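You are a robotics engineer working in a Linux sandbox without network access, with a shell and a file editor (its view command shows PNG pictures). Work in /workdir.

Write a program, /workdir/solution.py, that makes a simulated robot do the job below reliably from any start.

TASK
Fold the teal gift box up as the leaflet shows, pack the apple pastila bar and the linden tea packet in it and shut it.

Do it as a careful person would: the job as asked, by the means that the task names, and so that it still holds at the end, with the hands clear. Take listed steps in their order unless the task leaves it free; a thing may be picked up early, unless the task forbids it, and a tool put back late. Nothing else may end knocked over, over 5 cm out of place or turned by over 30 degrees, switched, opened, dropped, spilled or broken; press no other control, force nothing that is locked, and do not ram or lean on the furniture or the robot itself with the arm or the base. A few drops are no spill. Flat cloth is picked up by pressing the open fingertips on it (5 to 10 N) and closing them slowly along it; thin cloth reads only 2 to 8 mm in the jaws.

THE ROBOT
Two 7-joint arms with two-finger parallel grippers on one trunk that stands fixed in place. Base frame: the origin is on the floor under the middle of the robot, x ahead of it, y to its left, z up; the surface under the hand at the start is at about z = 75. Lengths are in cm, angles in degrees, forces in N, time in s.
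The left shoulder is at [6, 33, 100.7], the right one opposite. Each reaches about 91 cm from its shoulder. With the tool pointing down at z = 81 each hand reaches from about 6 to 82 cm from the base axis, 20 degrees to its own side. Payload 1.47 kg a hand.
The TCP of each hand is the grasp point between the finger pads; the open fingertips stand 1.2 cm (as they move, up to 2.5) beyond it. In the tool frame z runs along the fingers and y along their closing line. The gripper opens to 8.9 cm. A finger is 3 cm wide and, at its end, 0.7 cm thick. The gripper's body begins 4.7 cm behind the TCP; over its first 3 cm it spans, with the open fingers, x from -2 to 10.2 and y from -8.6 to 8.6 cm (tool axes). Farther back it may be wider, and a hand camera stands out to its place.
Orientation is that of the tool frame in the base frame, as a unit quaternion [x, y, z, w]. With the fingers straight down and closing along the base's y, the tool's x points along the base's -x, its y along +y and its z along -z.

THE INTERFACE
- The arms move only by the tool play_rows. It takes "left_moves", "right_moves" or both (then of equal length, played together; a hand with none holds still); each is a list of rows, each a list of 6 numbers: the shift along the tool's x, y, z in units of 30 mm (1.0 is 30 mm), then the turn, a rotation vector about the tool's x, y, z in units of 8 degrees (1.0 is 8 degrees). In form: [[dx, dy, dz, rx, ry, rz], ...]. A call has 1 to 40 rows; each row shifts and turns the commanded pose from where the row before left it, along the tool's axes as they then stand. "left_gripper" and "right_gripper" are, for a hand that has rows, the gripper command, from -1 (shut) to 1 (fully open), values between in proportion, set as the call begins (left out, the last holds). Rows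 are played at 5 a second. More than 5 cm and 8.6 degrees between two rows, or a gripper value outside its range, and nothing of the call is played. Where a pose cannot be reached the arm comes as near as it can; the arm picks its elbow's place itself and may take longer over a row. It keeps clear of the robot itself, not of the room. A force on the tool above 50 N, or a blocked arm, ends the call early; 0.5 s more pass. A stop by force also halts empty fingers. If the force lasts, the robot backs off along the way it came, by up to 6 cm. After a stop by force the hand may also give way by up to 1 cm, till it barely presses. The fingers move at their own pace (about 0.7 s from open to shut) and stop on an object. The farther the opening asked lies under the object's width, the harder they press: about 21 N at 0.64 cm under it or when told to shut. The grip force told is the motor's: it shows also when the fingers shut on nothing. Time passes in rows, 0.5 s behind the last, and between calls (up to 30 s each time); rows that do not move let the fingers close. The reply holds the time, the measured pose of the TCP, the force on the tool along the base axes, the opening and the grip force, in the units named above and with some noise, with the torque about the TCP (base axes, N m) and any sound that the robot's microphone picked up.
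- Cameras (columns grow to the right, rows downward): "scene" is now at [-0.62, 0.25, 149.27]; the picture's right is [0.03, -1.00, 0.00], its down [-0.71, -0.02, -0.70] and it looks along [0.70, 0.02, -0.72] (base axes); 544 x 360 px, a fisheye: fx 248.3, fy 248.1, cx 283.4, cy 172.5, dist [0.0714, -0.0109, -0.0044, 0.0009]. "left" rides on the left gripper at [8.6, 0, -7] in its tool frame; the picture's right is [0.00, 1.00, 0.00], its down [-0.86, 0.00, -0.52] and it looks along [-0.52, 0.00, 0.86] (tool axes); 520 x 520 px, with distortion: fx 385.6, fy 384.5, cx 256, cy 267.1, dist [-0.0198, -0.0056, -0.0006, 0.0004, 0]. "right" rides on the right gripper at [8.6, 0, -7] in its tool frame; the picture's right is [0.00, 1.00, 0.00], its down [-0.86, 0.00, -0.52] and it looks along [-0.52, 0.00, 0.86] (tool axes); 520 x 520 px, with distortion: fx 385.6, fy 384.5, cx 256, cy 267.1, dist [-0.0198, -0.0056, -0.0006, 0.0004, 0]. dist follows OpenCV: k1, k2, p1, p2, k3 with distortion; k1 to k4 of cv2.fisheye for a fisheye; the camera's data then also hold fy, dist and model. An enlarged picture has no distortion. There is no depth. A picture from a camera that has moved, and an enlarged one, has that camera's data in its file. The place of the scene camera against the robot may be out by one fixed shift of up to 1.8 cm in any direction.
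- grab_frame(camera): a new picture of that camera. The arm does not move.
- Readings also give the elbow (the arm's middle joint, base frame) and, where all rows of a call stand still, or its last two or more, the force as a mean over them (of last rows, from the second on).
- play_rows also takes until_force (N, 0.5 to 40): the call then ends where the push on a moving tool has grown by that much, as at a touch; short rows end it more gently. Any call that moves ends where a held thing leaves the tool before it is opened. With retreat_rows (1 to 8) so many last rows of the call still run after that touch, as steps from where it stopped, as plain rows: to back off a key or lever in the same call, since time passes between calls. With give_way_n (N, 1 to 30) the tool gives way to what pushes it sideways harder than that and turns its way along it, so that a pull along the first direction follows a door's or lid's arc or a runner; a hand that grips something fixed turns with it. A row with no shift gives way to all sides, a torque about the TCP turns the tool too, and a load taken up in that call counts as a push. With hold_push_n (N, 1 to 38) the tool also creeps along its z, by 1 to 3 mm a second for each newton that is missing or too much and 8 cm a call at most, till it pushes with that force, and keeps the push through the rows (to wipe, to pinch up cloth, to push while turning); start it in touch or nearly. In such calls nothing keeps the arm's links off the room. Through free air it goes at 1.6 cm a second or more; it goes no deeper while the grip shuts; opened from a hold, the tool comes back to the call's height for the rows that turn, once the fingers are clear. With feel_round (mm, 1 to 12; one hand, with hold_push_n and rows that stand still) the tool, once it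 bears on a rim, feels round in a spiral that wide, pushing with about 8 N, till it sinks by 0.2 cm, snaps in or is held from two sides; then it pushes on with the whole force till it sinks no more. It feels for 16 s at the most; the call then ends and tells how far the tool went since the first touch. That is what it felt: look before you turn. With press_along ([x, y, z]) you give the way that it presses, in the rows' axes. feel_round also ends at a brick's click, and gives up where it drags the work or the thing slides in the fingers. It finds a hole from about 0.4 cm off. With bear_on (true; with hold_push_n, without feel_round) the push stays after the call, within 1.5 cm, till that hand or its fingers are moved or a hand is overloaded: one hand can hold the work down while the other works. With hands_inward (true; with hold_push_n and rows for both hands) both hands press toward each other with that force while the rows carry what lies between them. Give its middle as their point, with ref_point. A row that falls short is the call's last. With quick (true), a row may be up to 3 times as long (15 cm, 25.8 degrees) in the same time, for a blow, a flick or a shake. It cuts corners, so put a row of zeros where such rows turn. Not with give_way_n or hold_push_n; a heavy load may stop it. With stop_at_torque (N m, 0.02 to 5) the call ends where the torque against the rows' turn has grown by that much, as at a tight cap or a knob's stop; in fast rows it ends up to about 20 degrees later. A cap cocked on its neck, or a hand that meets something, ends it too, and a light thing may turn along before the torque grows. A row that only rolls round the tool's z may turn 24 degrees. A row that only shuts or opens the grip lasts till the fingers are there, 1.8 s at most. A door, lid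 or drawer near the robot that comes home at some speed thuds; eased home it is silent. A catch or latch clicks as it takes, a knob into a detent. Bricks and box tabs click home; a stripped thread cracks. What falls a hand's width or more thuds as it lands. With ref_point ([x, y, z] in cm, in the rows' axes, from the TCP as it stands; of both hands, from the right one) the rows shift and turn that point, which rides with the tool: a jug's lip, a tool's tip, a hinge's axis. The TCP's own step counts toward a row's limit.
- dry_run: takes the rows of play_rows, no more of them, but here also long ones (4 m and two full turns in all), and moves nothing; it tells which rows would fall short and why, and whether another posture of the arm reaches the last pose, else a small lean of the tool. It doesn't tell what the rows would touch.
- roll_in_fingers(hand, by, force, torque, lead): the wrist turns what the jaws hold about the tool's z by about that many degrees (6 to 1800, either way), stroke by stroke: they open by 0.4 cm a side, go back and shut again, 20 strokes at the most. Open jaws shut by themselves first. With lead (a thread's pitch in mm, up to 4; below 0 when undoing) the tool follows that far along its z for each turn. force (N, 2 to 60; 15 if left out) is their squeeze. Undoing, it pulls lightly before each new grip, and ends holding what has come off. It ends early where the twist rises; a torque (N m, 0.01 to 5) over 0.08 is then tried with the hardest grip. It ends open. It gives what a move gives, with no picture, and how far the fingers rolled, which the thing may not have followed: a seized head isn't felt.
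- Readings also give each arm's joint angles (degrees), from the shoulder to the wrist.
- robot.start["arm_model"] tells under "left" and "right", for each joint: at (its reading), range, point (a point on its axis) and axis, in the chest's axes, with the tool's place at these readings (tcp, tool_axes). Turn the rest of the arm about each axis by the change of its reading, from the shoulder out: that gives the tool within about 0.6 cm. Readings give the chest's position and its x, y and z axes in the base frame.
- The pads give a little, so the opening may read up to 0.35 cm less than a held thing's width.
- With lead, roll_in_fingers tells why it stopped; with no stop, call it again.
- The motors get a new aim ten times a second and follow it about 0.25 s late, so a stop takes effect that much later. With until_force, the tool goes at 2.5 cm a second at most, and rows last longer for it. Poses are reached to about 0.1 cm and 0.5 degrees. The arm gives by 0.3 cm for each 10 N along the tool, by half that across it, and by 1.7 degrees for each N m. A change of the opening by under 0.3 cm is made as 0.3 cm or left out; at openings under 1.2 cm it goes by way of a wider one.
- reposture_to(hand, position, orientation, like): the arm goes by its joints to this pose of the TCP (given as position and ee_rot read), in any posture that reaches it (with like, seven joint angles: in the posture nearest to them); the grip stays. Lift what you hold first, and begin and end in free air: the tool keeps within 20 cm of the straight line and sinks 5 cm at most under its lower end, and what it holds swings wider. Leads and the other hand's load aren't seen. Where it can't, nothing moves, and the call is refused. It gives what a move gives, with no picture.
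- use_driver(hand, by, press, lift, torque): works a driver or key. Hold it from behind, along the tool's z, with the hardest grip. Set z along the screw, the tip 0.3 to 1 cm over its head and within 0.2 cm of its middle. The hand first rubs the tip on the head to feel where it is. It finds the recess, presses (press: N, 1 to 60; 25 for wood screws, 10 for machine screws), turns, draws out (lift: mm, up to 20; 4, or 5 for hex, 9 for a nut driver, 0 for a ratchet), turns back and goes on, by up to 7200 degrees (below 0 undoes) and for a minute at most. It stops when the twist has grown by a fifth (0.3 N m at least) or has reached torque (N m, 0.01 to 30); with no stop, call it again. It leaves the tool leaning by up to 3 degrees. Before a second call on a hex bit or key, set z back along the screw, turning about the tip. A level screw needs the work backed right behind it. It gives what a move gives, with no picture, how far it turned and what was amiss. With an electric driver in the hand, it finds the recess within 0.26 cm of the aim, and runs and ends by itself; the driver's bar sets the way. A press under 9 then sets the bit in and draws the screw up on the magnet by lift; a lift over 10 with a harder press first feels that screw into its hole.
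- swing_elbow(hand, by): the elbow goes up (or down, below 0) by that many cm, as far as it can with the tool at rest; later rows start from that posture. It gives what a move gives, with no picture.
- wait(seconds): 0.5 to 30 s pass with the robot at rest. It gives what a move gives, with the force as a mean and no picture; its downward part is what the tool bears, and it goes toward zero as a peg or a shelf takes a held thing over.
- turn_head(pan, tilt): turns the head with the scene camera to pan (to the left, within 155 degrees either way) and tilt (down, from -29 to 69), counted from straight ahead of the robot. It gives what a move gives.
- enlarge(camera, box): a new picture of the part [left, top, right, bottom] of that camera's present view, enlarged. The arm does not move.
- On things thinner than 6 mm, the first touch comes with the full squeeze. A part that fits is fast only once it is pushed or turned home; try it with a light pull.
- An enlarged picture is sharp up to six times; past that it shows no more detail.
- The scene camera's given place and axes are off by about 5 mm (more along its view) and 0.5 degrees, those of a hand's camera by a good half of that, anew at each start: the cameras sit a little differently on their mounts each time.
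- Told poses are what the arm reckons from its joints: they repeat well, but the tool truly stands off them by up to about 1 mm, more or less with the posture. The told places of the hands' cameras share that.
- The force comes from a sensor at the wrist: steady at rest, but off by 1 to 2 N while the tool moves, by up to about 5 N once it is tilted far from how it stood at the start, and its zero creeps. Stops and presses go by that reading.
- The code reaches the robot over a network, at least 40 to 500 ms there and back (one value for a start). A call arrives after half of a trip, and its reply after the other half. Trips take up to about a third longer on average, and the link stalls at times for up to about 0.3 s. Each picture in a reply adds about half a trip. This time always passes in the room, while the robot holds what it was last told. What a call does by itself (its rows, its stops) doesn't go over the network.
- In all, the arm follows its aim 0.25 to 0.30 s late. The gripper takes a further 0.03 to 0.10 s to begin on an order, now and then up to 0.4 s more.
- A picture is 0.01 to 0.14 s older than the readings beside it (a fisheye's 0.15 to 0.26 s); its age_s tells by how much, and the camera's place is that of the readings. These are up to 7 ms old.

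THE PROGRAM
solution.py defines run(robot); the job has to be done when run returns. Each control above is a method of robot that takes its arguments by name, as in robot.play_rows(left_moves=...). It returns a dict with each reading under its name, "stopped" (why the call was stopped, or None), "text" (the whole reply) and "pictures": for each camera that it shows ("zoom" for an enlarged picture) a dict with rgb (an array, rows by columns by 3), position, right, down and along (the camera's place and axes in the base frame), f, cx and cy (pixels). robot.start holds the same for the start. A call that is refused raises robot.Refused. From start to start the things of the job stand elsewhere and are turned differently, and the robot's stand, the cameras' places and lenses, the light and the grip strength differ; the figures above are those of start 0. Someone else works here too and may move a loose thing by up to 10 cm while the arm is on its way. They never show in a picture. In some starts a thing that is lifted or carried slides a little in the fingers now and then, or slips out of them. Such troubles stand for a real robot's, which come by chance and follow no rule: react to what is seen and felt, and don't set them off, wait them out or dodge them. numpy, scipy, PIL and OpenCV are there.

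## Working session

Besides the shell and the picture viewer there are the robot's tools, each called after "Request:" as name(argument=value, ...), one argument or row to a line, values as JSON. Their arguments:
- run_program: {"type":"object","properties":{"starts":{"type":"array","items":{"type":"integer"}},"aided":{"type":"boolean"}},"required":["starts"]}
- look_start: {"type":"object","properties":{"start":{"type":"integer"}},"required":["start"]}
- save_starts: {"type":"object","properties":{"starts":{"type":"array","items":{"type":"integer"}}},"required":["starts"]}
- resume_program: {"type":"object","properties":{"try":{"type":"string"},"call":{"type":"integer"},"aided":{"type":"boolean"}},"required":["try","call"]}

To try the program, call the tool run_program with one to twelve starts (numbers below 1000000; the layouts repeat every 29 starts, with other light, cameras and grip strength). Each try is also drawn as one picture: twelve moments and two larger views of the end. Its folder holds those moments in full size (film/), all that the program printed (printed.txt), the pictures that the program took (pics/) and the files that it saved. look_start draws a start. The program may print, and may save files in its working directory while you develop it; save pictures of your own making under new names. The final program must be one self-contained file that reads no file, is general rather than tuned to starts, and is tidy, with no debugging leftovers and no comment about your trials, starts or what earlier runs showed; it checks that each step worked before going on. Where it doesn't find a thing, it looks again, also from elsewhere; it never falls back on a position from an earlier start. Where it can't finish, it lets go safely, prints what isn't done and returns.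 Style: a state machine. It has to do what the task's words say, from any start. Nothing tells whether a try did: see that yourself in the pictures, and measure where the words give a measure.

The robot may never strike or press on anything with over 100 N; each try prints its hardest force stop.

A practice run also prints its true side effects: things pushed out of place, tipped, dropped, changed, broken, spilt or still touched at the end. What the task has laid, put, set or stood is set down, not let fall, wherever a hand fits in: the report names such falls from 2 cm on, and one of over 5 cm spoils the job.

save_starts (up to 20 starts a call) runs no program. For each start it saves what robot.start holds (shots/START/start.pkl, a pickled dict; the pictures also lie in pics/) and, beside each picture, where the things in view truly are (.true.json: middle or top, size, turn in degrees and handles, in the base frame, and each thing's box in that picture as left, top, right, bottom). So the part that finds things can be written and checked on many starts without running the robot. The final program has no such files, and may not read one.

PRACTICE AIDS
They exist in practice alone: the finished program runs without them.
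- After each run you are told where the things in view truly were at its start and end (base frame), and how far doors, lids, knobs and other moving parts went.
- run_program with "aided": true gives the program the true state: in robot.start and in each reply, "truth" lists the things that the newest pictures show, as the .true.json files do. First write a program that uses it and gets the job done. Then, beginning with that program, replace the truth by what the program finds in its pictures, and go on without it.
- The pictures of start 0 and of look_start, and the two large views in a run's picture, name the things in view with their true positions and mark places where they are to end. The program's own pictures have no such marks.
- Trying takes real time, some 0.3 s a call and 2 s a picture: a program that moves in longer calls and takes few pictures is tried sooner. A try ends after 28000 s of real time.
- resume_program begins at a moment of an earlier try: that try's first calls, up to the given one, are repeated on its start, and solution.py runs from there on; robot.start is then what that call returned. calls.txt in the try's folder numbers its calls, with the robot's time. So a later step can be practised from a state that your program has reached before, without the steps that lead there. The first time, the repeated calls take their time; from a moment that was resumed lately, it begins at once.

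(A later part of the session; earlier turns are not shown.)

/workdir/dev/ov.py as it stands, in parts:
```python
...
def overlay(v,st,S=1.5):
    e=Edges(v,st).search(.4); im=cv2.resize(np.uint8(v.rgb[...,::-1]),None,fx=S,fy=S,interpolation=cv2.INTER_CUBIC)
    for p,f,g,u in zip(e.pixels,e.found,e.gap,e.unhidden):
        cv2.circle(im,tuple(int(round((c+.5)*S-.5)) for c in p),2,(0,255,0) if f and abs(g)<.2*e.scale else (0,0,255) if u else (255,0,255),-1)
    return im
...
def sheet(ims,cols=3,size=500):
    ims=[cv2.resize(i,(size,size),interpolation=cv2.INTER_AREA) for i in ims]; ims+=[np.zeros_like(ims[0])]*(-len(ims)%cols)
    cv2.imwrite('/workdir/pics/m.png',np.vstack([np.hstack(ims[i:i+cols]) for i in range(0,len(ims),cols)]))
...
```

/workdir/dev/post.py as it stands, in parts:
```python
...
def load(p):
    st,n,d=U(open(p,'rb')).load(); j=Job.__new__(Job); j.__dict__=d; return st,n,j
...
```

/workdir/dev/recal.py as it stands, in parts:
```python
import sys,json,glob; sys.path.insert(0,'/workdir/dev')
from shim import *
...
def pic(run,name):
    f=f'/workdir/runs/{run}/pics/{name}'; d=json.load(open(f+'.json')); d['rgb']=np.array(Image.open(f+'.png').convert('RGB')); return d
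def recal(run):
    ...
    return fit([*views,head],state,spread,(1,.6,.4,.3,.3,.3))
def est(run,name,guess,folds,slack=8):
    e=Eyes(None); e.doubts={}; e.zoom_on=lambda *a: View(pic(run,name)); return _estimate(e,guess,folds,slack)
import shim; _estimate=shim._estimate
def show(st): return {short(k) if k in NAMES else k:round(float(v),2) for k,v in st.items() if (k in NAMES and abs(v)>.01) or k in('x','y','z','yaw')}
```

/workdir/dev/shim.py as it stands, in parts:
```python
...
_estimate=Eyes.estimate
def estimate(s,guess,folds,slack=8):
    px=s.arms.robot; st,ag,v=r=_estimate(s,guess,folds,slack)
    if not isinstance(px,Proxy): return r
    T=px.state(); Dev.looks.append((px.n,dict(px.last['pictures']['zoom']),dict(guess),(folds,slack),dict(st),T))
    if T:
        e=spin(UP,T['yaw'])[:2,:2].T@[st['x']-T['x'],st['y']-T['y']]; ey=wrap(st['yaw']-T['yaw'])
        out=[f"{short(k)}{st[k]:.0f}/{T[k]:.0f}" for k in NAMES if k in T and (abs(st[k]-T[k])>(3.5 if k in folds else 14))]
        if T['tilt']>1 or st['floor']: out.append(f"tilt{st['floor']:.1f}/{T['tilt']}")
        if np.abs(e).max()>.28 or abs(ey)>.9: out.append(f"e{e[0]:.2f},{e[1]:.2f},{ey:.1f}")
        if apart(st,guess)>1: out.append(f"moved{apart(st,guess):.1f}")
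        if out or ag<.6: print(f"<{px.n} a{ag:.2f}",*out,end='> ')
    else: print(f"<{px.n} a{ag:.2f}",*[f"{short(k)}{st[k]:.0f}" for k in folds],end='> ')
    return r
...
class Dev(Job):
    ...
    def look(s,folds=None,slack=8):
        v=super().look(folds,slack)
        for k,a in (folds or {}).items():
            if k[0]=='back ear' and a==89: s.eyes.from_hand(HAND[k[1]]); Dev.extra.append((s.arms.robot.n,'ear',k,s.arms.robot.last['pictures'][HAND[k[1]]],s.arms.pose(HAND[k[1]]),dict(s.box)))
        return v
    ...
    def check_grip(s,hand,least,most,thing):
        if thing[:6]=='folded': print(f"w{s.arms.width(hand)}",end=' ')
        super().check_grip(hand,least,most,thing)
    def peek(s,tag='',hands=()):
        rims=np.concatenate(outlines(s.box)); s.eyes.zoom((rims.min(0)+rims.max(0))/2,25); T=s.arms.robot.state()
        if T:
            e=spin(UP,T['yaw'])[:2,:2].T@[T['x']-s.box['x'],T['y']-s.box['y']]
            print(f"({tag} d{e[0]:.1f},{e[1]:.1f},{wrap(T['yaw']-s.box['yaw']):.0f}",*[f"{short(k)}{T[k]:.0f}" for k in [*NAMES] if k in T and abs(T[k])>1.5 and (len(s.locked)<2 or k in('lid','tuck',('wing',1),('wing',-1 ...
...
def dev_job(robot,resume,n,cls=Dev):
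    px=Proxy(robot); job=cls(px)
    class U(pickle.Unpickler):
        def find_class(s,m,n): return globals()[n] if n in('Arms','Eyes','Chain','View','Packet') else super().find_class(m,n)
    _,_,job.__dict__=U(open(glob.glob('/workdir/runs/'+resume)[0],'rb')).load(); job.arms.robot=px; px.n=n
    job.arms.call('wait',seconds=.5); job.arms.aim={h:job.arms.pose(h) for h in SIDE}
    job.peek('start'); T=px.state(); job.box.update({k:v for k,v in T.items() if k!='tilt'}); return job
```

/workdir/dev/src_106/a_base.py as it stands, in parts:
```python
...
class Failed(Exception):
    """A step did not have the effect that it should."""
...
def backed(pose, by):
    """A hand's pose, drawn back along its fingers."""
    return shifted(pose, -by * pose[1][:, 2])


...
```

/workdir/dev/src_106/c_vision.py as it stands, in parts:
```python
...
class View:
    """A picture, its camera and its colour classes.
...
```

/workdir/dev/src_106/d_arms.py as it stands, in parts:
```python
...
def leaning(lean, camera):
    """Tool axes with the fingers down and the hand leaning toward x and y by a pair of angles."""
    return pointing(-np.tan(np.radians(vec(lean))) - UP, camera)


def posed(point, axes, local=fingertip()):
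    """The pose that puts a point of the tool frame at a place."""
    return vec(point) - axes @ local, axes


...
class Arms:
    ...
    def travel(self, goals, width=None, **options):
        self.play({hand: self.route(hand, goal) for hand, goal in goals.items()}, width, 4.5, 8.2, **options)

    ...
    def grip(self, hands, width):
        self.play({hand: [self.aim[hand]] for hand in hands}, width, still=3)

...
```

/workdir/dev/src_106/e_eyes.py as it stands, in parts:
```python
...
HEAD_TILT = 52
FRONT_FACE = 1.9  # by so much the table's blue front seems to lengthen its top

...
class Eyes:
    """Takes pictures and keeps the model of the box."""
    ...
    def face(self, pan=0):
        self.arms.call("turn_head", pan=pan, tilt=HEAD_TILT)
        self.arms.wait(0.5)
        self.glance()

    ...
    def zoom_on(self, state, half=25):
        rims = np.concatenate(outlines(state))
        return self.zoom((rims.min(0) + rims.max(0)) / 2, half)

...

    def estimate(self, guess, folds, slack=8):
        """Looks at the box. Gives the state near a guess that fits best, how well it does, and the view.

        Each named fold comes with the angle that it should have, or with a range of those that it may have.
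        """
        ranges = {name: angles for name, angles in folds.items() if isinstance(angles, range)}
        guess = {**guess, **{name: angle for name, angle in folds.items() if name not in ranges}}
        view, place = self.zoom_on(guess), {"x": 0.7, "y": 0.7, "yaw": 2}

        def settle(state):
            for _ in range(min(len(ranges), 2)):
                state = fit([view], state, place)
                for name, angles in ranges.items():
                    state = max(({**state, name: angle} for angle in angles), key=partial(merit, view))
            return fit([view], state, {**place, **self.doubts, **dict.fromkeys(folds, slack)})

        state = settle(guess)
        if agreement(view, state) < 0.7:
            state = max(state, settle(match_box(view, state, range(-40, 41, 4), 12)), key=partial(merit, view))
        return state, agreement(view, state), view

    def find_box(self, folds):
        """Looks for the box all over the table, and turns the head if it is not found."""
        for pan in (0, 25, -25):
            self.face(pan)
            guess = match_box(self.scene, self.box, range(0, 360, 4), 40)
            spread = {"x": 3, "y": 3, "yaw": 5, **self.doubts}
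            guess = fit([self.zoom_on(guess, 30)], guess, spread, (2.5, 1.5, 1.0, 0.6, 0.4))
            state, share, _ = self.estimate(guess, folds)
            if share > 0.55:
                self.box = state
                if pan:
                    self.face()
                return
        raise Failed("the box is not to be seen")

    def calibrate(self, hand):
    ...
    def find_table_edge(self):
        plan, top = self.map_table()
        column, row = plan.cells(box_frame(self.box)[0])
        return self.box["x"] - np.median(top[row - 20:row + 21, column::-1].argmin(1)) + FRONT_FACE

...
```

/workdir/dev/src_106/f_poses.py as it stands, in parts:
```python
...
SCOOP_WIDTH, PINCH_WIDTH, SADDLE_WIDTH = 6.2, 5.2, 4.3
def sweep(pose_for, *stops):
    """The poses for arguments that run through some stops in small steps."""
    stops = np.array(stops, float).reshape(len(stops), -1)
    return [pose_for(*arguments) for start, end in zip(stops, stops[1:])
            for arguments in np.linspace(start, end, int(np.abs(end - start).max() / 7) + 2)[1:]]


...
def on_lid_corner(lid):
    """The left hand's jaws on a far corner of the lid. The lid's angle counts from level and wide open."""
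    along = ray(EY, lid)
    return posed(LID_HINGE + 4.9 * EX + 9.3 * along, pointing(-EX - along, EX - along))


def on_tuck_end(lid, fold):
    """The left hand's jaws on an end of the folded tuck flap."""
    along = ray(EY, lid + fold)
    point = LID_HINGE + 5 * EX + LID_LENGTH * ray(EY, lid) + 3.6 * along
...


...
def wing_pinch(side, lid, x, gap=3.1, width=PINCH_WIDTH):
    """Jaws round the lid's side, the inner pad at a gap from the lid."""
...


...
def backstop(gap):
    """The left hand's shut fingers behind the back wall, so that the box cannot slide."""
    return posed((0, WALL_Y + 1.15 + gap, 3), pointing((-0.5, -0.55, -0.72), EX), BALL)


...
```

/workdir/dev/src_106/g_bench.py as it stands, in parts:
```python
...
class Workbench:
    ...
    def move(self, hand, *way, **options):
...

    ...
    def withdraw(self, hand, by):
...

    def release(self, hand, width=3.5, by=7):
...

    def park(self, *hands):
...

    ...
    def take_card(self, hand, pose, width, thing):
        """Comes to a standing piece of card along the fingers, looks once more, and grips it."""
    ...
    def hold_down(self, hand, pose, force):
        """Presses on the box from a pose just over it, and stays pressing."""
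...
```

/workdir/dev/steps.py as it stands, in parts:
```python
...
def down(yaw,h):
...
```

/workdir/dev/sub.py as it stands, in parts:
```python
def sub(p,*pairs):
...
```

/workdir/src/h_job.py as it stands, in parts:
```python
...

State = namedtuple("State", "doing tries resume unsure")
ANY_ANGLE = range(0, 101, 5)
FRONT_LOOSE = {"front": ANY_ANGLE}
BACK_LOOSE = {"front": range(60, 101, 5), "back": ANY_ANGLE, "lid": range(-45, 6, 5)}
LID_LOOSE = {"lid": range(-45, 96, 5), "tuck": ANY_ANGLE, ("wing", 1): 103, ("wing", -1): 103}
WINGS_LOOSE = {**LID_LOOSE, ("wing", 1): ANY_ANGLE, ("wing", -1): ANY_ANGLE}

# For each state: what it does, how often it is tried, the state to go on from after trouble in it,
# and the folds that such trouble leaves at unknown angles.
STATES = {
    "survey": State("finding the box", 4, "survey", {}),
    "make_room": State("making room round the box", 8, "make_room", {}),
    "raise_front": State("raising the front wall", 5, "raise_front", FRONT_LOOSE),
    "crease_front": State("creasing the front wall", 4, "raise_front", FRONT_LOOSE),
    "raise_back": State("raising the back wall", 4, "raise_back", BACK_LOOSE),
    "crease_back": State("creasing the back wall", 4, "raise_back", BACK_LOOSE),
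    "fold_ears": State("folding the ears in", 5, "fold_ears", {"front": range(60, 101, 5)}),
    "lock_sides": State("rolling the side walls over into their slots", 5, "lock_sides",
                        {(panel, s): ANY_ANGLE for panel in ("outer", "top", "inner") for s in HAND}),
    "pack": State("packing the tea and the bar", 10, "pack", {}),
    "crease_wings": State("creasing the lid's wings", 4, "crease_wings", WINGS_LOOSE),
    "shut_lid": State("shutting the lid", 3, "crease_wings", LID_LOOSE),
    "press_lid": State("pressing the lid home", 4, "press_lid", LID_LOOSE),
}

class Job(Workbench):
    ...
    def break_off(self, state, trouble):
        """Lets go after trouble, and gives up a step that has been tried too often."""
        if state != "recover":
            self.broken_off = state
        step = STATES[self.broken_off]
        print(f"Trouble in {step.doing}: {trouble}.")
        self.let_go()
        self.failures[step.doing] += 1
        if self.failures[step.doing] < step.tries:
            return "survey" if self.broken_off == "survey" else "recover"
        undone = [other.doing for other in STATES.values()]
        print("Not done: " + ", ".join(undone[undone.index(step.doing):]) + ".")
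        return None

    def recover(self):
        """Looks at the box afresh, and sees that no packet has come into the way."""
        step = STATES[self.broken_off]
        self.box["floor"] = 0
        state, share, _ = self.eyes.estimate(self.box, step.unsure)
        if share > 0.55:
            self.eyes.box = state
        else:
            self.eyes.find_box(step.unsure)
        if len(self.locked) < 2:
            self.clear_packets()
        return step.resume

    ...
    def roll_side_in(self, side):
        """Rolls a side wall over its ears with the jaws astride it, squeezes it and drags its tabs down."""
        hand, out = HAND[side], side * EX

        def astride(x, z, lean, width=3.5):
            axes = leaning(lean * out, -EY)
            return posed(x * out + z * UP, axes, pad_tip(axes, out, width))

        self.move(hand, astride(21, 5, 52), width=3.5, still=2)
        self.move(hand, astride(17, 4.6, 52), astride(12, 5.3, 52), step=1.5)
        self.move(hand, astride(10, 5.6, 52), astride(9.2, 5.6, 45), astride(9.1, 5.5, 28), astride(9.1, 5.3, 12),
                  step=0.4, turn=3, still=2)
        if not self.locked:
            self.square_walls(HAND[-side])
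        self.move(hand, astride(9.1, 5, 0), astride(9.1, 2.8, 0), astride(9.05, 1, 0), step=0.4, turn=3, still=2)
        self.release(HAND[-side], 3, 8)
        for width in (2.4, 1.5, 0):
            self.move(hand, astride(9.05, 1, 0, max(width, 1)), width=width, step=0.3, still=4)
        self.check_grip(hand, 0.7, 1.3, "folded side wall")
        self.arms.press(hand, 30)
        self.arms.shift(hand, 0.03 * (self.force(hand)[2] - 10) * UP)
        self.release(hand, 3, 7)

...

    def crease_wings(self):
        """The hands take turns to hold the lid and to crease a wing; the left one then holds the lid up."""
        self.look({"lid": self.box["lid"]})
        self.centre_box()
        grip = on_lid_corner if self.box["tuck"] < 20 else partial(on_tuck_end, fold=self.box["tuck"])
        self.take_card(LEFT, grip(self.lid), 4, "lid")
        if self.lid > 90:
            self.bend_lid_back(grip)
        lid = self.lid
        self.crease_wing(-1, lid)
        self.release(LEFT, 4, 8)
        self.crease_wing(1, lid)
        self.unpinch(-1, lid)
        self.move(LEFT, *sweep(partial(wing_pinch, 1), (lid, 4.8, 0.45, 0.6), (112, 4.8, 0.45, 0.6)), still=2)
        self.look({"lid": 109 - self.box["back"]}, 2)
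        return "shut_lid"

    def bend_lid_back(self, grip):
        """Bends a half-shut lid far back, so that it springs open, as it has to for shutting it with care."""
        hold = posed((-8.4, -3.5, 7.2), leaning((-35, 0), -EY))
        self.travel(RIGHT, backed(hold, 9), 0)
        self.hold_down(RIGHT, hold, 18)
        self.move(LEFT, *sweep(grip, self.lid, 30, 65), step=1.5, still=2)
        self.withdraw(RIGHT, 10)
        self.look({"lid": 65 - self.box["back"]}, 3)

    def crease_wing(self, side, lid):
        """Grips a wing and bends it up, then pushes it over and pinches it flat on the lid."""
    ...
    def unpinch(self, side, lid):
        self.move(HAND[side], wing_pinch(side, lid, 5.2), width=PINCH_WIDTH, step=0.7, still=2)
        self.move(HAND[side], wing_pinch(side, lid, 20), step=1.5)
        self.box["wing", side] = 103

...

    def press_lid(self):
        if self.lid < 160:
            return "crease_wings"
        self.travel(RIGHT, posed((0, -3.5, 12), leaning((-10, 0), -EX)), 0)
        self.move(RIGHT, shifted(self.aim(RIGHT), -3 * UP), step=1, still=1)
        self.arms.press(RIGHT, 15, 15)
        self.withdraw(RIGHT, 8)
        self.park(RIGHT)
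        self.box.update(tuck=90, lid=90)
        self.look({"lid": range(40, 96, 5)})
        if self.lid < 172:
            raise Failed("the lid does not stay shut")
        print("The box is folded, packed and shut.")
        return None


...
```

View /workdir/pics/m.png

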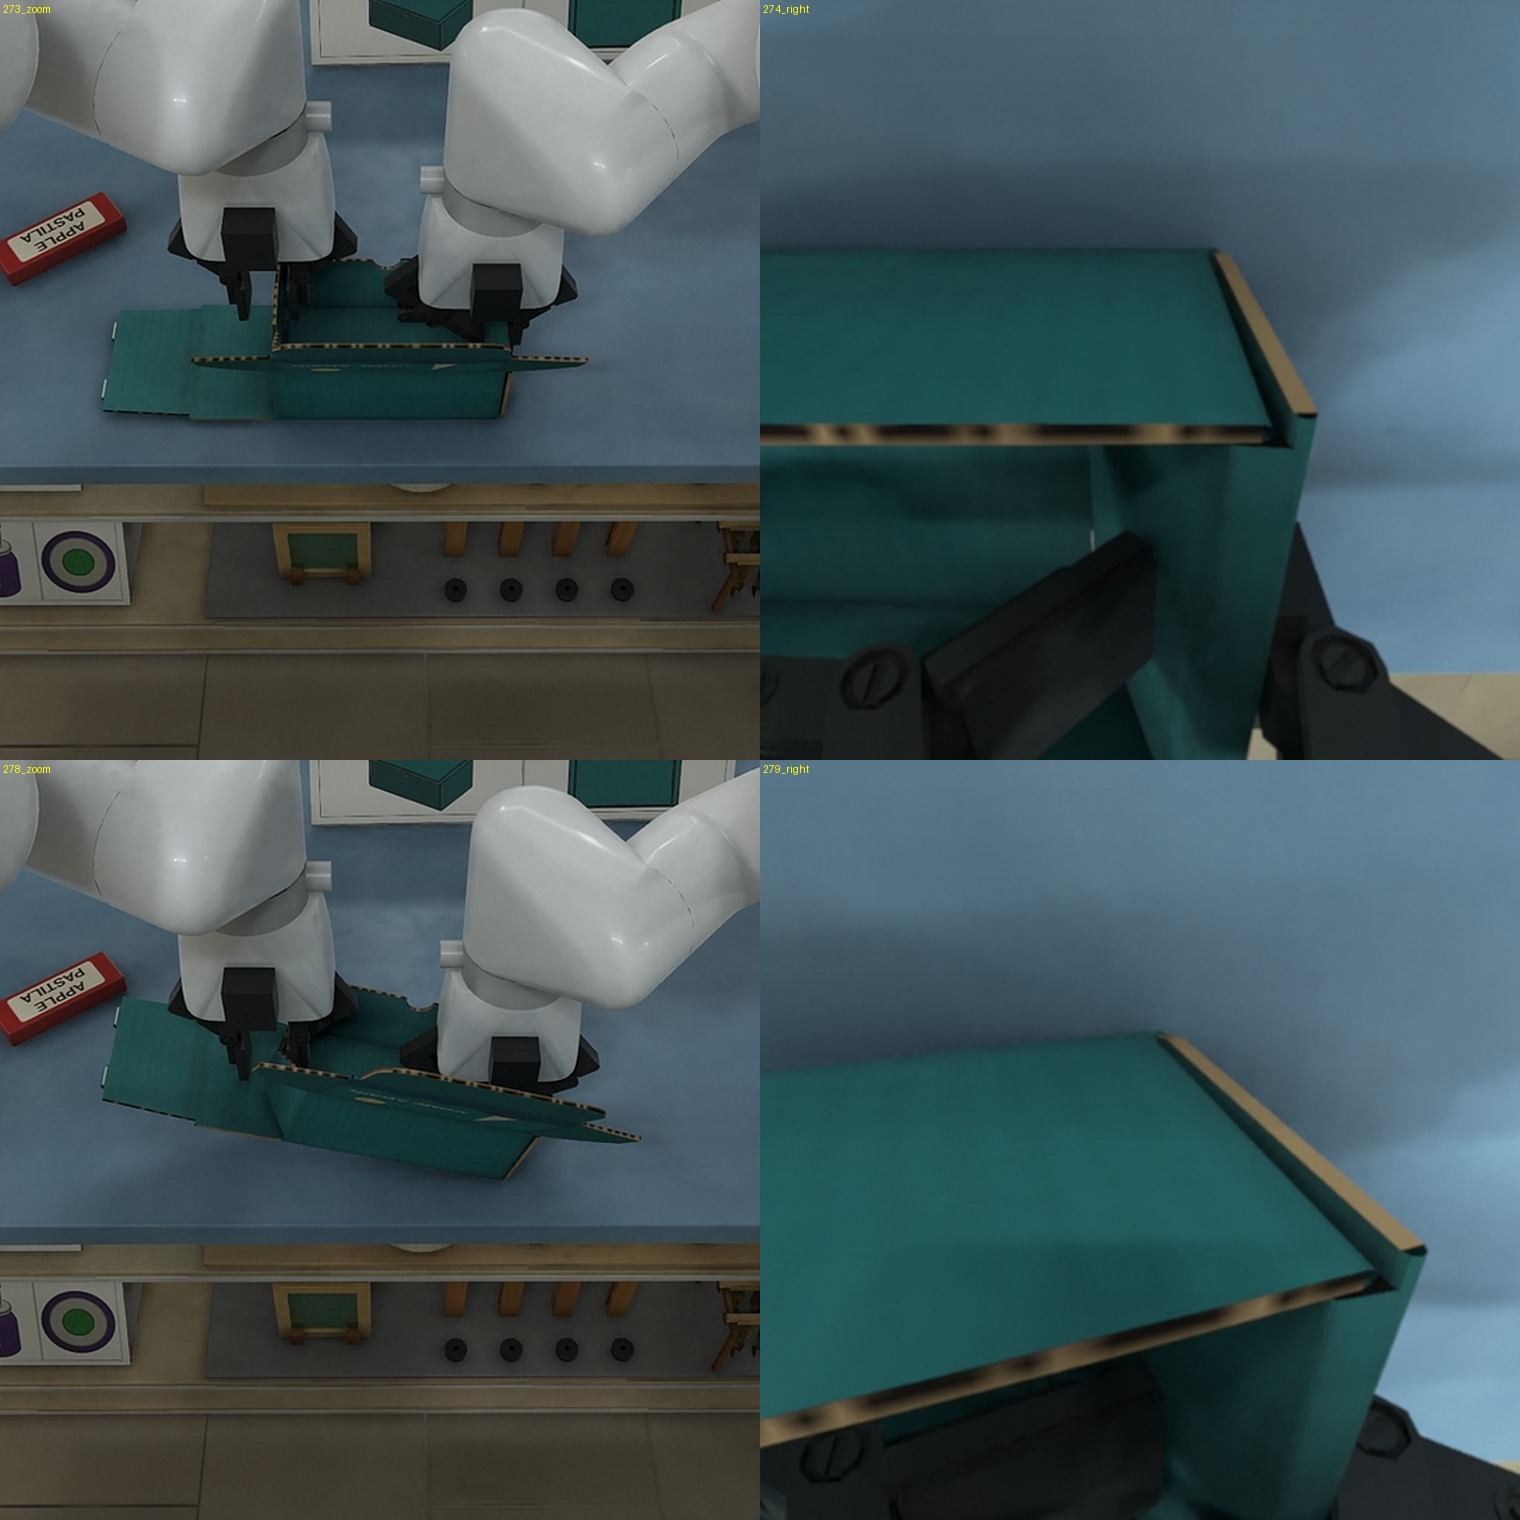

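```bash
cd /workdir; cat dev/sub.py; cat > /tmp/e.py <<'EOF'
import sys; sys.path.insert(0,'/workdir/dev')
from sub import sub
sub('src/h_job.py',
('''        self.move(hand, astride(10, 5.6, 52), astride(9.2, 5.6, 45), astride(9.1, 5.5, 28), astride(9.1, 5.3, 12),
                  step=0.4, turn=3, still=2)
''','''        self.move(hand, astride(10, 5.6, 52), astride(9.2, 5.6, 45), astride(9.1, 5.5, 30), astride(9.1, 4.5, 28),
                  step=0.4, turn=3, still=2)
'''),
('''        self.move(hand, astride(9.1, 5, 0), astride(9.1, 2.8, 0), astride(9.05, 1, 0), step=0.4, turn=3, still=2)
''','''        self.move(hand, astride(9.1, 3.1, 26), astride(9.1, 2.2, 10), astride(9.05, 1, 0), step=0.4, turn=3, still=2)
        self.check_grip(hand, 3, 4, "side wall")
'''),
('''        """Rolls a side wall over its ears with the jaws astride it, squeezes it and drags its tabs down."""
''','''        """Rolls a side wall over its ears with the jaws astride it, squeezes it and drags its tabs down.

        The hand leans outward while it sinks, or friction on the card would fold the inner finger at its knuckle.
        """
'''),
('''State = namedtuple("State", "doing tries resume unsure")
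''','''State = namedtuple("State", "doing tries resume unsure shapes", defaults=[()])
'''),
('''BACK_LOOSE = {"front": range(60, 101, 5), "back": ANY_ANGLE, "lid": range(-45, 6, 5)}
''','''BACK_LOOSE = {"front": range(60, 101, 5), "back": ANY_ANGLE, "lid": range(-45, 6, 5)}
WALLS_LOOSE = {"front": range(70, 96, 5), "back": range(60, 96, 4), "lid": range(-45, 6, 5)}
'''),
('''# For each state: what it does, how often it is tried, the state to go on from after trouble in it,
# and the folds that such trouble leaves at unknown angles.
''','''SIDE_SHAPES = [{("outer", s): outer, ("top", s): top, ("inner", s): inner} for s in HAND for outer, top, inner in
               ((0, 0, 0), (48, 4, 4), (48, 28, 8), (52, 40, 18), (52, 57, 36), (52, 57, 60), (90, 80, 100))]

# For each state: what it does, how often it is tried, the state to go on from after trouble in it,
# the folds that such trouble leaves at unknown angles, and shapes that it may leave several folds in.
'''),
('''5, "fold_ears", {"front": range(60, 101, 5)}),''','''5, "fold_ears", WALLS_LOOSE),'''),
('''5, "lock_sides",
                        {(panel, s): ANY_ANGLE for panel in ("outer", "top", "inner") for s in HAND}),''',
 '''6, "lock_sides", WALLS_LOOSE, SIDE_SHAPES),'''),
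('''4, "crease_wings", WINGS_LOOSE),
    "shut_lid": State("shutting the lid", 3, "crease_wings", LID_LOOSE),
    "press_lid": State("pressing the lid home", 4, "press_lid", LID_LOOSE),
''','''5, "open_lid", WINGS_LOOSE),
    "shut_lid": State("shutting the lid", 4, "open_lid", LID_LOOSE),
    "open_lid": State("shutting the lid", 5, "open_lid", LID_LOOSE),
    "press_lid": State("pressing the lid home", 4, "open_lid", LID_LOOSE),
'''),
('''        self.failures[step.doing] += 1
        if self.failures[step.doing] < step.tries:
            return "survey" if self.broken_off == "survey" else "recover"
        undone = [other.doing for other in STATES.values()]
''','''        self.failures[self.broken_off] += 1
        if self.failures[self.broken_off] < step.tries:
            return "survey" if self.broken_off == "survey" else "recover"
        undone = list(dict.fromkeys(other.doing for other in STATES.values()))
'''),
('''        state, share, _ = self.eyes.estimate(self.box, step.unsure)
        if share > 0.55:
            self.eyes.box = state
        else:
            self.eyes.find_box(step.unsure)
''','''        state, share, _ = self.eyes.estimate(self.box, step.unsure, shapes=step.shapes)
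        if share > SURELY_SEEN:
            self.eyes.box = state
        else:
            self.eyes.find_box(step.unsure, step.shapes)
'''),
('''        if self.lid > 90:
            self.bend_lid_back(grip)
        lid = self.lid
''','''        lid = self.lid
'''),
('''        grip = on_lid_corner if self.box["tuck"] < 20 else partial(on_tuck_end, fold=self.box["tuck"])
        self.take_card(LEFT, grip(self.lid), 4, "lid")
''','''        self.take_card(LEFT, self.lid_grip(self.lid), 4, "lid")
'''),
('''    def crease_wings(self):
''','''    def lid_grip(self, lid):
        return on_lid_corner(lid) if self.box["tuck"] < 20 else on_tuck_end(lid, self.box["tuck"])

    def crease_wings(self):
'''),
('''    def bend_lid_back(self, grip):
        """Bends a half-shut lid far back, so that it springs open, as it has to for shutting it with care."""
        hold = posed((-8.4, -3.5, 7.2), leaning((-35, 0), -EY))
        self.travel(RIGHT, backed(hold, 9), 0)
        self.hold_down(RIGHT, hold, 18)
        self.move(LEFT, *sweep(grip, self.lid, 30, 65), step=1.5, still=2)
        self.withdraw(RIGHT, 10)
        self.look({"lid": 65 - self.box["back"]}, 3)

''',''),
('''        self.move(HAND[side], wing_pinch(side, lid, 5.2), width=PINCH_WIDTH, step=0.7, still=2)
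        self.move(HAND[side], wing_pinch(side, lid, 20), step=1.5)
''','''        """Lets a wing go. The jaws open too little for it to spring up between them and jam there."""
        width, gap = 3.8, 2.6
        self.move(HAND[side], wing_pinch(side, lid, 5.2, gap, width), width=width, step=0.7, still=2)
        self.move(HAND[side], wing_pinch(side, lid, 20, gap, width), step=1.5)
'''),
('''    def press_lid(self):
        if self.lid < 160:
            return "crease_wings"
''','''    def open_lid(self):
        """Bends a lid that is left half shut far back, so that it springs open for another try."""
        if not 90 < self.lid < 160:
            return "crease_wings" if self.lid <= 90 else "press_lid"
        self.take_card(LEFT, self.lid_grip(self.lid), 4, "lid")
        hold = posed((-8.4, -3.5, 7.2), leaning((-35, 0), -EY))
        self.travel(RIGHT, backed(hold, 9), 0)
        self.hold_down(RIGHT, hold, 18)
        self.move(LEFT, *sweep(self.lid_grip, self.lid, 30, 65), step=1.5, still=2)
        self.release(LEFT, 4, 8)
        self.withdraw(RIGHT, 10)
        self.park(LEFT, RIGHT)
        self.box["lid"] = 65 - self.box["back"]
        self.look({"lid": LID_LOOSE["lid"], "tuck": self.box["tuck"]})
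        if self.lid > 90:
            raise Failed("the lid does not stay open")
        return "crease_wings"

    def press_lid(self):
'''),
)
sub('src/e_eyes.py',
('''FRONT_FACE = 1.9''','''SURELY_SEEN = 0.5  # the share of its rim on edges of a picture with which the box counts as found
FRONT_FACE = 1.9'''),
('''    def estimate(self, guess, folds, slack=8):''','''    def estimate(self, guess, folds, slack=8, shapes=()):'''),
('''or with a range of those that it may have.
''','''or with a range of those that it may have.
        Each of the shapes gives angles that several folds may have together.
'''),
('''        view, place = self.zoom_on(guess), {"x": 0.7, "y": 0.7, "yaw": 2}

        def settle(state):
            for _ in range(min(len(ranges), 2)):
                state = fit([view], state, place)
                for name, angles in ranges.items():
                    state = max(({**state, name: angle} for angle in angles), key=partial(merit, view))
            return fit([view], state, {**place, **self.doubts, **dict.fromkeys(folds, slack)})
''','''        view, place = self.zoom_on(guess), {"x": 0.7, "y": 0.7, "yaw": 2}
        choices = [[{name: angle} for angle in angles] for name, angles in ranges.items()]
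        choices += [shapes] if shapes else []
        loose = dict.fromkeys([*folds, *(name for shape in shapes for name in shape)], slack)

        def settle(state):
            for _ in range(min(len(choices), 2)):
                state = fit([view], state, place)
                for options in choices:
                    state = max(({**state, **option} for option in options), key=partial(merit, view))
            return fit([view], state, {**place, **self.doubts, **loose})
'''),
('''    def find_box(self, folds):''','''    def find_box(self, folds, shapes=()):'''),
('''            state, share, _ = self.estimate(guess, folds)
            if share > 0.55:
                self.box = state
                if pan:
                    self.face()
                return
        raise Failed("the box is not to be seen")
''','''            state, share, _ = self.estimate(guess, folds, shapes=shapes)
            if share > SURELY_SEEN:
                break
        if pan:
            self.face()
        if share <= SURELY_SEEN:
            raise Failed("the box is not to be seen")
        self.box = state
'''))
sub('dev/shim.py',('def estimate(s,guess,folds,slack=8):\n    px=s.arms.robot; st,ag,v=r=_estimate(s,guess,folds,slack)','def estimate(s,guess,folds,slack=8,shapes=()):\n    px=s.arms.robot; st,ag,v=r=_estimate(s,guess,folds,slack,shapes)'))
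sub('dev/recal.py',('def est(run,name,guess,folds,slack=8):','def est(run,name,guess,folds,slack=8,shapes=()):'),('_estimate(e,guess,folds,slack)','_estimate(e,guess,folds,slack,shapes)'))
EOF
python3 /tmp/e.py; cat > /tmp/t.py <<'EOF'
import sys; sys.path.insert(0,'/workdir/dev')
from recal import *
from ov import overlay,sheet
R='106_start27'; g=pickle.load(open('/workdir/dev/s27.pkl','rb')); S=STATES['lock_sides']; ims=[]
for n in('279','284','289','294','295'):
    t=time.time(); g2,a,v=est(R,n+'_zoom',g,S.unsure,8,S.shapes); print(n,round(a,2),show(g2),round(time.time()-t,1)); ims.append(overlay(v,g2))
R='106_start20'; c=recal(R); S=STATES['shut_lid']
g={**g,**{k:c[k] for k in LENS_ERRORS['scene']},'z':c['z'],'x':52,'y':0,'yaw':90,'front':89,'back':89,'lid':85,'tuck':80,('wing',1):95,('wing',-1):95,**{(p,s):a for s in(1,-1) for p,a in(('outer',89),('top',93),('inner',87))}}
for n in('382','385'):
    g,a,v=est(R,n+'_zoom',g,S.unsure if n=='385' else {'lid':range(40,96,5)}); print(n,round(a,2),show(g))
ims.append(overlay(v,g)); sheet(ims,3,520)
EOF
python3 /tmp/t.py
```

```text
def sub(p,*pairs):
    p='/workdir/'+p; s=open(p).read()
    for old,new in pairs:
        assert s.count(old)==1,(p,old,s.count(old)); s=s.replace(old,new)
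    open(p,'w').write(s)
279 0.7 {'F': 91.08, 'B': 86.73, 'lid': -39.35, 'Rfe': 89.0, 'Rbe': 89.0, 'Ro': -0.82, 'Rt': 0.32, 'Ri': 1.16, 'Lfe': 89.0, 'Lbe': 89.0, 'Lo': 49.82, 'Lt': 58.71, 'Li': 37.99, 'yaw': 90.79, 'x': 50.03, 'y': 1.37, 'z': 74.98} 0.9
284 0.7 {'F': 90.99, 'B': 86.76, 'lid': -39.38, 'Rfe': 89.0, 'Rbe': 89.0, 'Ro': -0.94, 'Rt': 0.69, 'Ri': 1.09, 'Lfe': 89.0, 'Lbe': 89.0, 'Lo': 49.97, 'Lt': 58.73, 'Li': 37.82, 'yaw': 90.8, 'x': 50.04, 'y': 1.4, 'z': 74.98} 0.9
289 0.75 {'F': 91.17, 'B': 86.6, 'lid': -39.06, 'Rfe': 89.0, 'Rbe': 89.0, 'Ro': -1.14, 'Rt': 0.79, 'Ri': 1.01, 'Lfe': 89.0, 'Lbe': 89.0, 'Lo': 50.15, 'Lt': 59.42, 'Li': 36.57, 'yaw': 90.83, 'x': 49.93, 'y': 1.18, 'z': 74.98} 1.0
294 0.75 {'F': 90.88, 'B': 80.3, 'lid': -30.0, 'Rfe': 89.0, 'Rbe': 89.0, 'Ro': -0.33, 'Rt': 0.14, 'Ri': 1.5, 'Lfe': 89.0, 'Lbe': 89.0, 'Lo': 49.71, 'Lt': 57.35, 'Li': 39.86, 'yaw': 90.88, 'x': 50.24, 'y': 1.54, 'z': 74.98} 0.9
295 0.61 {'F': 90.99, 'B': 83.89, 'lid': -20.03, 'Rfe': 89.0, 'Rbe': 89.0, 'Ro': -0.51, 'Rt': 0.1, 'Ri': 1.65, 'Lfe': 89.0, 'Lbe': 89.0, 'Lo': 49.54, 'Lt': 57.58, 'Li': 39.89, 'yaw': 90.85, 'x': 50.24, 'y': 1.55, 'z': 74.98} 1.9
382 0.74 {'F': 89.0, 'B': 89.0, 'lid': 35.55, 'T': 80.0, 'Rfe': 89.0, 'Rbe': 89.0, 'Ro': 89.0, 'Rt': 93.0, 'Ri': 87.0, 'Rw': 95.0, 'Lfe': 89.0, 'Lbe': 89.0, 'Lo': 89.0, 'Lt': 93.0, 'Li': 87.0, 'Lw': 95.0, 'yaw': 79.99, 'x': 50.02, 'y': -4.05, 'z': 74.85}
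385 0.97 {'F': 89.0, 'B': 89.0, 'lid': 38.1, 'T': 68.41, 'Rfe': 89.0, 'Rbe': 89.0, 'Ro': 89.0, 'Rt': 93.0, 'Ri': 87.0, 'Rw': 103.0, 'Lfe': 89.0, 'Lbe': 89.0, 'Lo': 89.0, 'Lt': 93.0, 'Li': 87.0, 'Lw': 103.0, 'yaw': 80.2, 'x': 50.09, 'y': -4.03, 'z': 74.85}
```

View /workdir/pics/m.png

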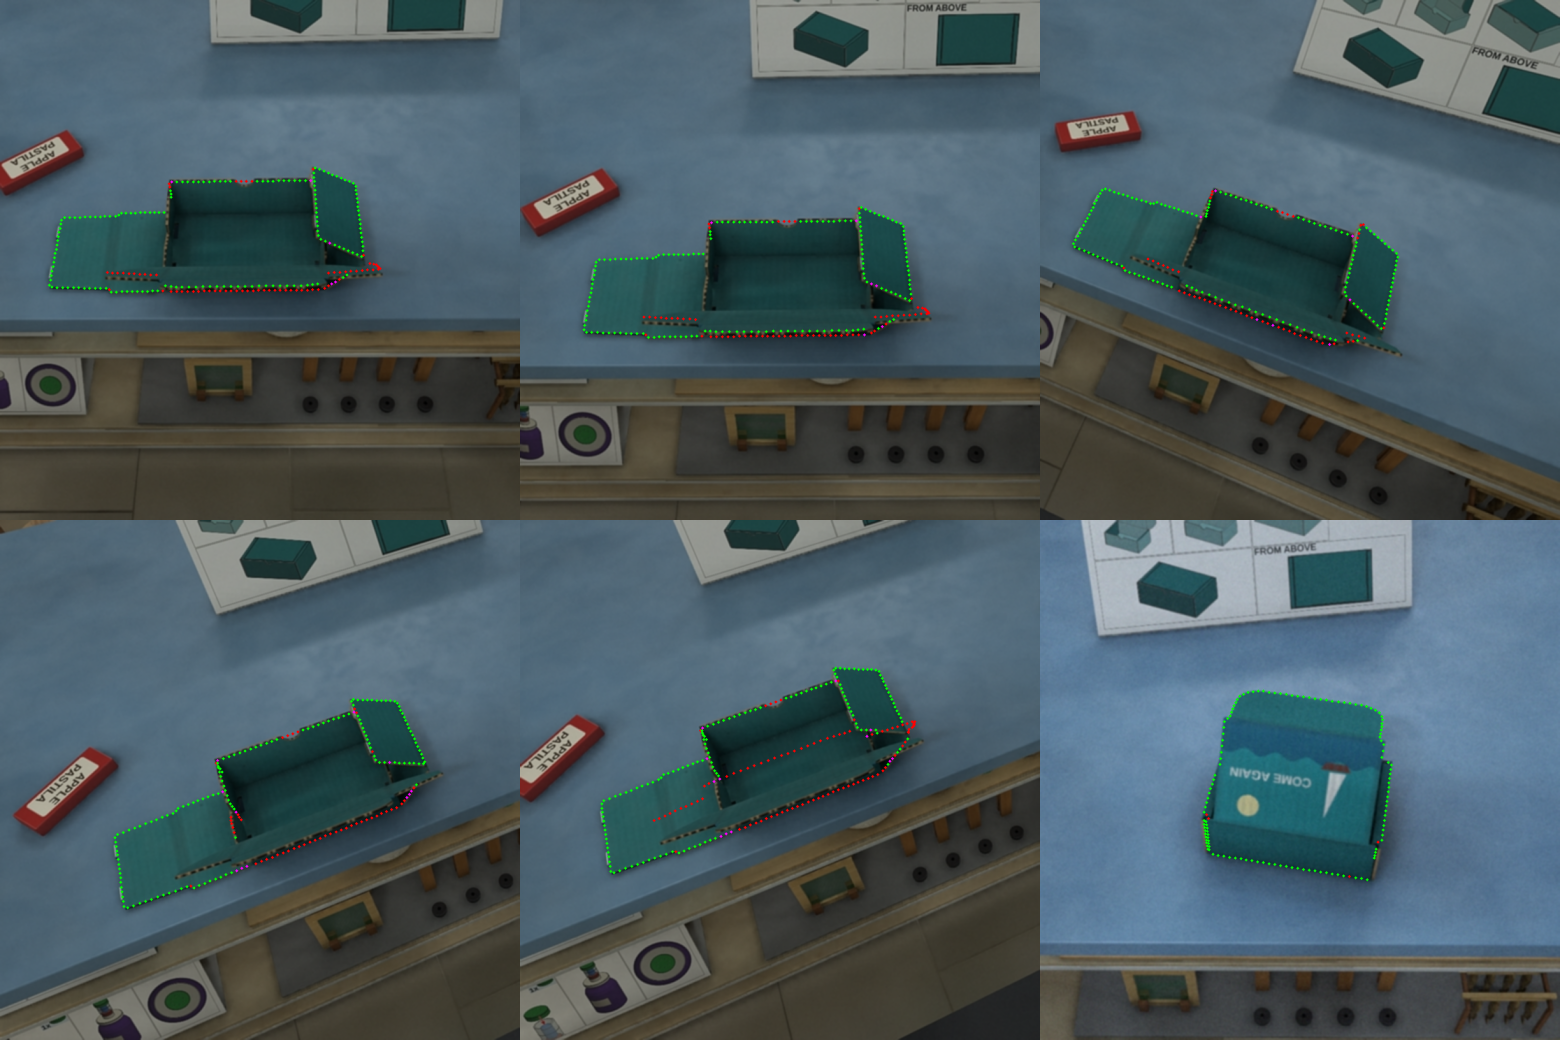

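```bash
cd /workdir; cat > /tmp/e.py <<'EOF'
import sys; sys.path.insert(0,'/workdir/dev')
from sub import sub
sub('src/h_job.py',('''"back": range(60, 96, 4), "lid": range(-45, 6, 5)}''','''"back": range(60, 96, 3)}'''))
EOF
python3 /tmp/e.py; cat > /tmp/t.py <<'EOF'
import sys; sys.path.insert(0,'/workdir/dev')
from recal import *
from ov import overlay,sheet
R='106_start27'; g=pickle.load(open('/workdir/dev/s27.pkl','rb')); S=STATES['lock_sides']; ims=[]
for n in('279','284','289','294','295'):
    g2,a,v=est(R,n+'_zoom',g,S.unsure,8,S.shapes); print(n,round(a,2),g2['back'])
R='106_start20'; c=recal(R); S=STATES['shut_lid']
g={**g,**{k:c[k] for k in LENS_ERRORS['scene']},'z':c['z'],'x':52,'y':0,'yaw':90,'front':89,'back':89,'lid':20,'tuck':0,('wing',1):172,('wing',-1):103,**{(p,s):a for s in(1,-1) for p,a in(('outer',89),('top',93),('inner',87))}}
g,a,v=est(R,'359_zoom',g,{'lid':20},2); print(round(a,2),show(g)); ims.append(overlay(v,g))
sheet(ims,1,700)
e=Eyes(None); e.box=c; e.glance=lambda:None; e.scene=View(pic(R,'018_scene')); print(e.find_table_edge())
EOF
python3 /tmp/t.py
```

```text
279 0.73 103.9236560294867
284 0.83 82.3728283326222
289 0.77 81.0
294 0.76 90.0
295 0.75 81.24210194760865
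0.9 {'F': 89.0, 'B': 89.0, 'lid': 22.4, 'Rfe': 89.0, 'Rbe': 89.0, 'Ro': 89.0, 'Rt': 93.0, 'Ri': 87.0, 'Rw': 172.0, 'Lfe': 89.0, 'Lbe': 89.0, 'Lo': 89.0, 'Lt': 93.0, 'Li': 87.0, 'Lw': 103.0, 'yaw': 89.17, 'x': 51.24, 'y': -0.67, 'z': 74.85}
35.73477701093007
```

```bash
cd /workdir; cat > /tmp/e.py <<'EOF'
import sys; sys.path.insert(0,'/workdir/dev')
from sub import sub
sub('src/h_job.py',
('''        """Lets a wing go. The jaws open too little for it to spring up between them and jam there."""
        width, gap = 3.8, 2.6
        self.move(HAND[side], wing_pinch(side, lid, 5.2, gap, width), width=width, step=0.7, still=2)
        self.move(HAND[side], wing_pinch(side, lid, 20, gap, width), step=1.5)
''','''        self.move(HAND[side], wing_pinch(side, lid, 5.2), width=PINCH_WIDTH, step=0.7, still=2)
        self.move(HAND[side], wing_pinch(side, lid, 20), step=1.5)
'''))
sub('src/f_poses.py',('WALL_Y + 1.15 + gap, 3)','WALL_Y + 1.15 + gap, 4.3)'))
EOF
python3 /tmp/e.py; cat > solution.py <<'EOF'
import sys; sys.path.insert(0,'/workdir/dev')
from shim import *
class D(Dev):
    done=False; stop='pack'
    def square_walls(s,hand):
        s.peek('before',SIDE); print(s.arms.width(RIGHT)); super().square_walls(hand); s.peek('squared',SIDE)
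    def check_grip(s,hand,least,most,thing):
        if 'side wall' in thing: s.peek(thing,SIDE); print('w',s.arms.width(hand))
        super().check_grip(hand,least,most,thing)
        if thing=='side wall' and not D.done: D.done=True; raise Failed('injected')
    def bend_side(s,side):
        super().bend_side(side); s.peek('bent')
def run(robot):
    j=dev_job(robot,'100_start35/job_156*',206,D)
    j.eyes.box=pickle.load(open('/workdir/dev/s27.pkl','rb')); j.side=1; j.table_edge=41
    for p in (j.tea,j.bar): p.place=None
    try: j.bend_side(-1); j.roll_side_in(-1)
    except Failed as e: st=j.break_off('lock_sides',e)
    try: j.run(st)
    except Stop: pass
EOF
```

```text
(no output)
```

Request:
resume_program(
  try="runs/106_start27",
  call=206,
  aided=true,
)

```text
start 27: the program ran to its end; ended at 603 s after 113 calls; force stops 0; side effects: none; picture: runs/110_start27/film.png
truly, at the start (base frame, cm): teal gift box middle [53.0, -8.0, 75.1], turned -76.0 degrees; apple pastila bar middle [63.1, 27.8, 75.9], turned 127.0 degrees; teal gift box inside top [53.3, -7.9, 75.3], turned -76.0 degrees; linden tea packet middle [58.9, -42.9, 75.9], turned 94.0 degrees; teal gift box left inner wall middle [48.5, 10.4, 75.1], turned to 0.0 degrees (shut 90.0, open 0.0); teal gift box right front ear middle [47.3, -20.5, 75.1], turned to -0.0 degrees (shut 90.0, open 0.0); teal gift box left wall top middle [49.3, 7.1, 75.1], turned to 0.0 degrees (shut 90.0, open 0.0); teal gift box left outer wall middle [50.1, 3.7, 75.1], turned to -0.0 degrees (shut 90.0, open 0.0); teal gift box left front ear middle [42.2, 0.6, 75.1], turned to -0.0 degrees (shut 90.0, open 0.0); teal gift box front wall middle [44.7, -10.0, 75.1], turned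 to 0.0 degrees (shut 90.0, open 0.0); teal gift box right outer wall middle [55.8, -19.7, 75.1], turned to -0.0 degrees (shut 90.0, open 0.0); teal gift box left back ear middle [58.6, 4.5, 75.1], turned to 0.0 degrees (shut 90.0, open 0.0); teal gift box right wall top middle [56.6, -23.1, 75.1], turned to 0.0 degrees (shut 90.0, open 0.0); teal gift box right inner wall middle [57.4, -26.4, 75.1], turned to 0.0 degrees (shut 90.0, open 0.0); teal gift box left lid wing middle [67.1, 5.7, 75.1], turned to 0.0 degrees (shut 90.0, open 0.0); teal gift box right back ear middle [63.7, -16.6, 75.1], turned to 0.0 degrees (shut 90.0, open 0.0)
truly, at the end (base frame, cm): teal gift box middle [50.9, 0.6, 75.1], turned 89.0 degrees; apple pastila bar middle [63.1, 27.8, 75.9], turned 127.0 degrees; teal gift box inside top [50.5, 0.6, 75.3], turned 89.0 degrees; linden tea packet middle [58.9, -42.9, 75.9], turned 94.0 degrees; scrap tray middle [58.5, 59.5, 76.4], turned -90.0 degrees; teal gift box right lid wing middle [42.7, 10.7, 85.9], turned to 0.3 degrees (shut 90.0, open 0.0); teal gift box left lid wing middle [42.4, -9.3, 85.9], turned to 0.0 degrees (shut 90.0, open 0.0)
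truly, parts that move: teal gift box left inner wall turns from 90 (shut) to 0 (open) degrees: 0 at the start, 0 to 108.9 on the way, 92 at the end; teal gift box right front ear turns from 90 (shut) to 0 (open) degrees: -0 at the start, -0 to 105.1 on the way, 89.5 at the end; teal gift box left wall top turns from 90 (shut) to 0 (open) degrees: 0 at the start, 0 to 89.2 on the way, 87.4 at the end; teal gift box left outer wall turns from 90 (shut) to 0 (open) degrees: -0 at the start, -0 to 90.4 on the way, 89.6 at the end; teal gift box left front ear turns from 90 (shut) to 0 (open) degrees: -0 at the start, -0 to 90.1 on the way, 89.5 at the end; teal gift box front wall turns from 90 (shut) to 0 (open) degrees: 0 at the start, 0 to 91.7 on the way, 89.2 at the end; teal gift box right outer wall turns from 90 (shut) to 0 (open) degrees: -0 at the start, -0 to 90.4 on the way, 89.6 at the end; teal gift box left back ear turns from 90 (shut) to 0 (open) degrees: 0 at the start, 0 to 99.9 on the way, 89.5 at the end
(start d-0.6,0.1,-1 F88 B72 lid-31 Rfe90 Rbe91 ) (bent d0.1,-0.1,0 F88 B72 lid-31 Rfe91 Rbe90 Lo46 Lt27 ) (before d0.3,-0.1,0 F88 B72 Rfe92 Rbe92 Lfe90 Lbe100 Lo90 Lt65 Li36  l[ 2.  0. -0.] r[-2.  0.  5.]) 3.56
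(squared d0.3,-0.1,0 F90 B83 Rfe95 Rbe95 Lfe90 Lbe90 Lo90 Lt70 Li30  l[ 3.  3. 16.] r[-1.  0.  3.]) (side wall d0.2,-0.1,0 F90 B84 Rfe95 Rbe95 Lfe90 Lbe90 Lo90 Lt89 Li67  l[ 3.  3. 15.] r[1. 0. 1.]) w 3.51
Trouble in rolling the side walls over into their slots: injected.

#236 recover F89 B71 L-30: <237 a0.90 moved1.5> 
#242 lock_sides F90 B89 L-30: (bent d0.1,-0.2,0 F89 B79 lid-31 Rfe90 Rbe90 Lo40 Lt41 Li30 ) (before d0.2,-0.2,0 F89 B79 Rfe90 Rbe90 Lfe89 Lbe88 Lo84 Lt66 Li42  l[1. 0. 0.] r[0. 0. 1.]) 3.56
(squared d-0.0,-0.3,0 F92 B92 Rfe90 Rbe90 Lfe89 Lbe89 Lo86 Lt64 Li42  l[ 1. -4.  9.] r[-0.  1.  2.]) (side wall d-0.0,-0.3,0 F91 B91 Rfe90 Rbe90 Lfe89 Lbe89 Lo88 Lt75 Li81  l[ 1. -3. 10.] r[1. 0. 0.]) w 3.56
(folded side wall d-0.1,-0.3,0 F90 B82 Rfe87 Rbe90 Lfe90 Lbe90 Lo90 Lt71 Li109  l[ 0.  0. -0.] r[ 1. -0.  0.]) w 0.91
w0.91 [281 heard click, click] <283 a0.69 e-0.20,-0.04,1.0> 
#283 lock_sides F89 B89 L-30: (bent d0.2,0.2,-1 F89 B88 Rfe87 Ro47 Rt32 Lfe90 Lbe90 Lo90 Lt87 Li92 ) (side wall d0.1,0.2,-0 F89 B88 Rfe90 Rbe90 Ro90 Rt99 Ri54 Lfe90 Lbe90 Lo90 Lt87 Li92  l[2. 0. 4.] r[-0.  0. -1.]) w 3.56
(folded side wall d-0.1,0.2,-0 F89 B88 Rfe90 Rbe90 Ro90 Rt71 Ri109 Lfe90 Lo90 Lt87 Li92  l[-0.  0.  3.] r[0. 0. 0.]) w 0.91
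w0.91 [315 heard click, click] [318 left hand out of: row 1] 
#319 pack F89 B89 L-30:
```

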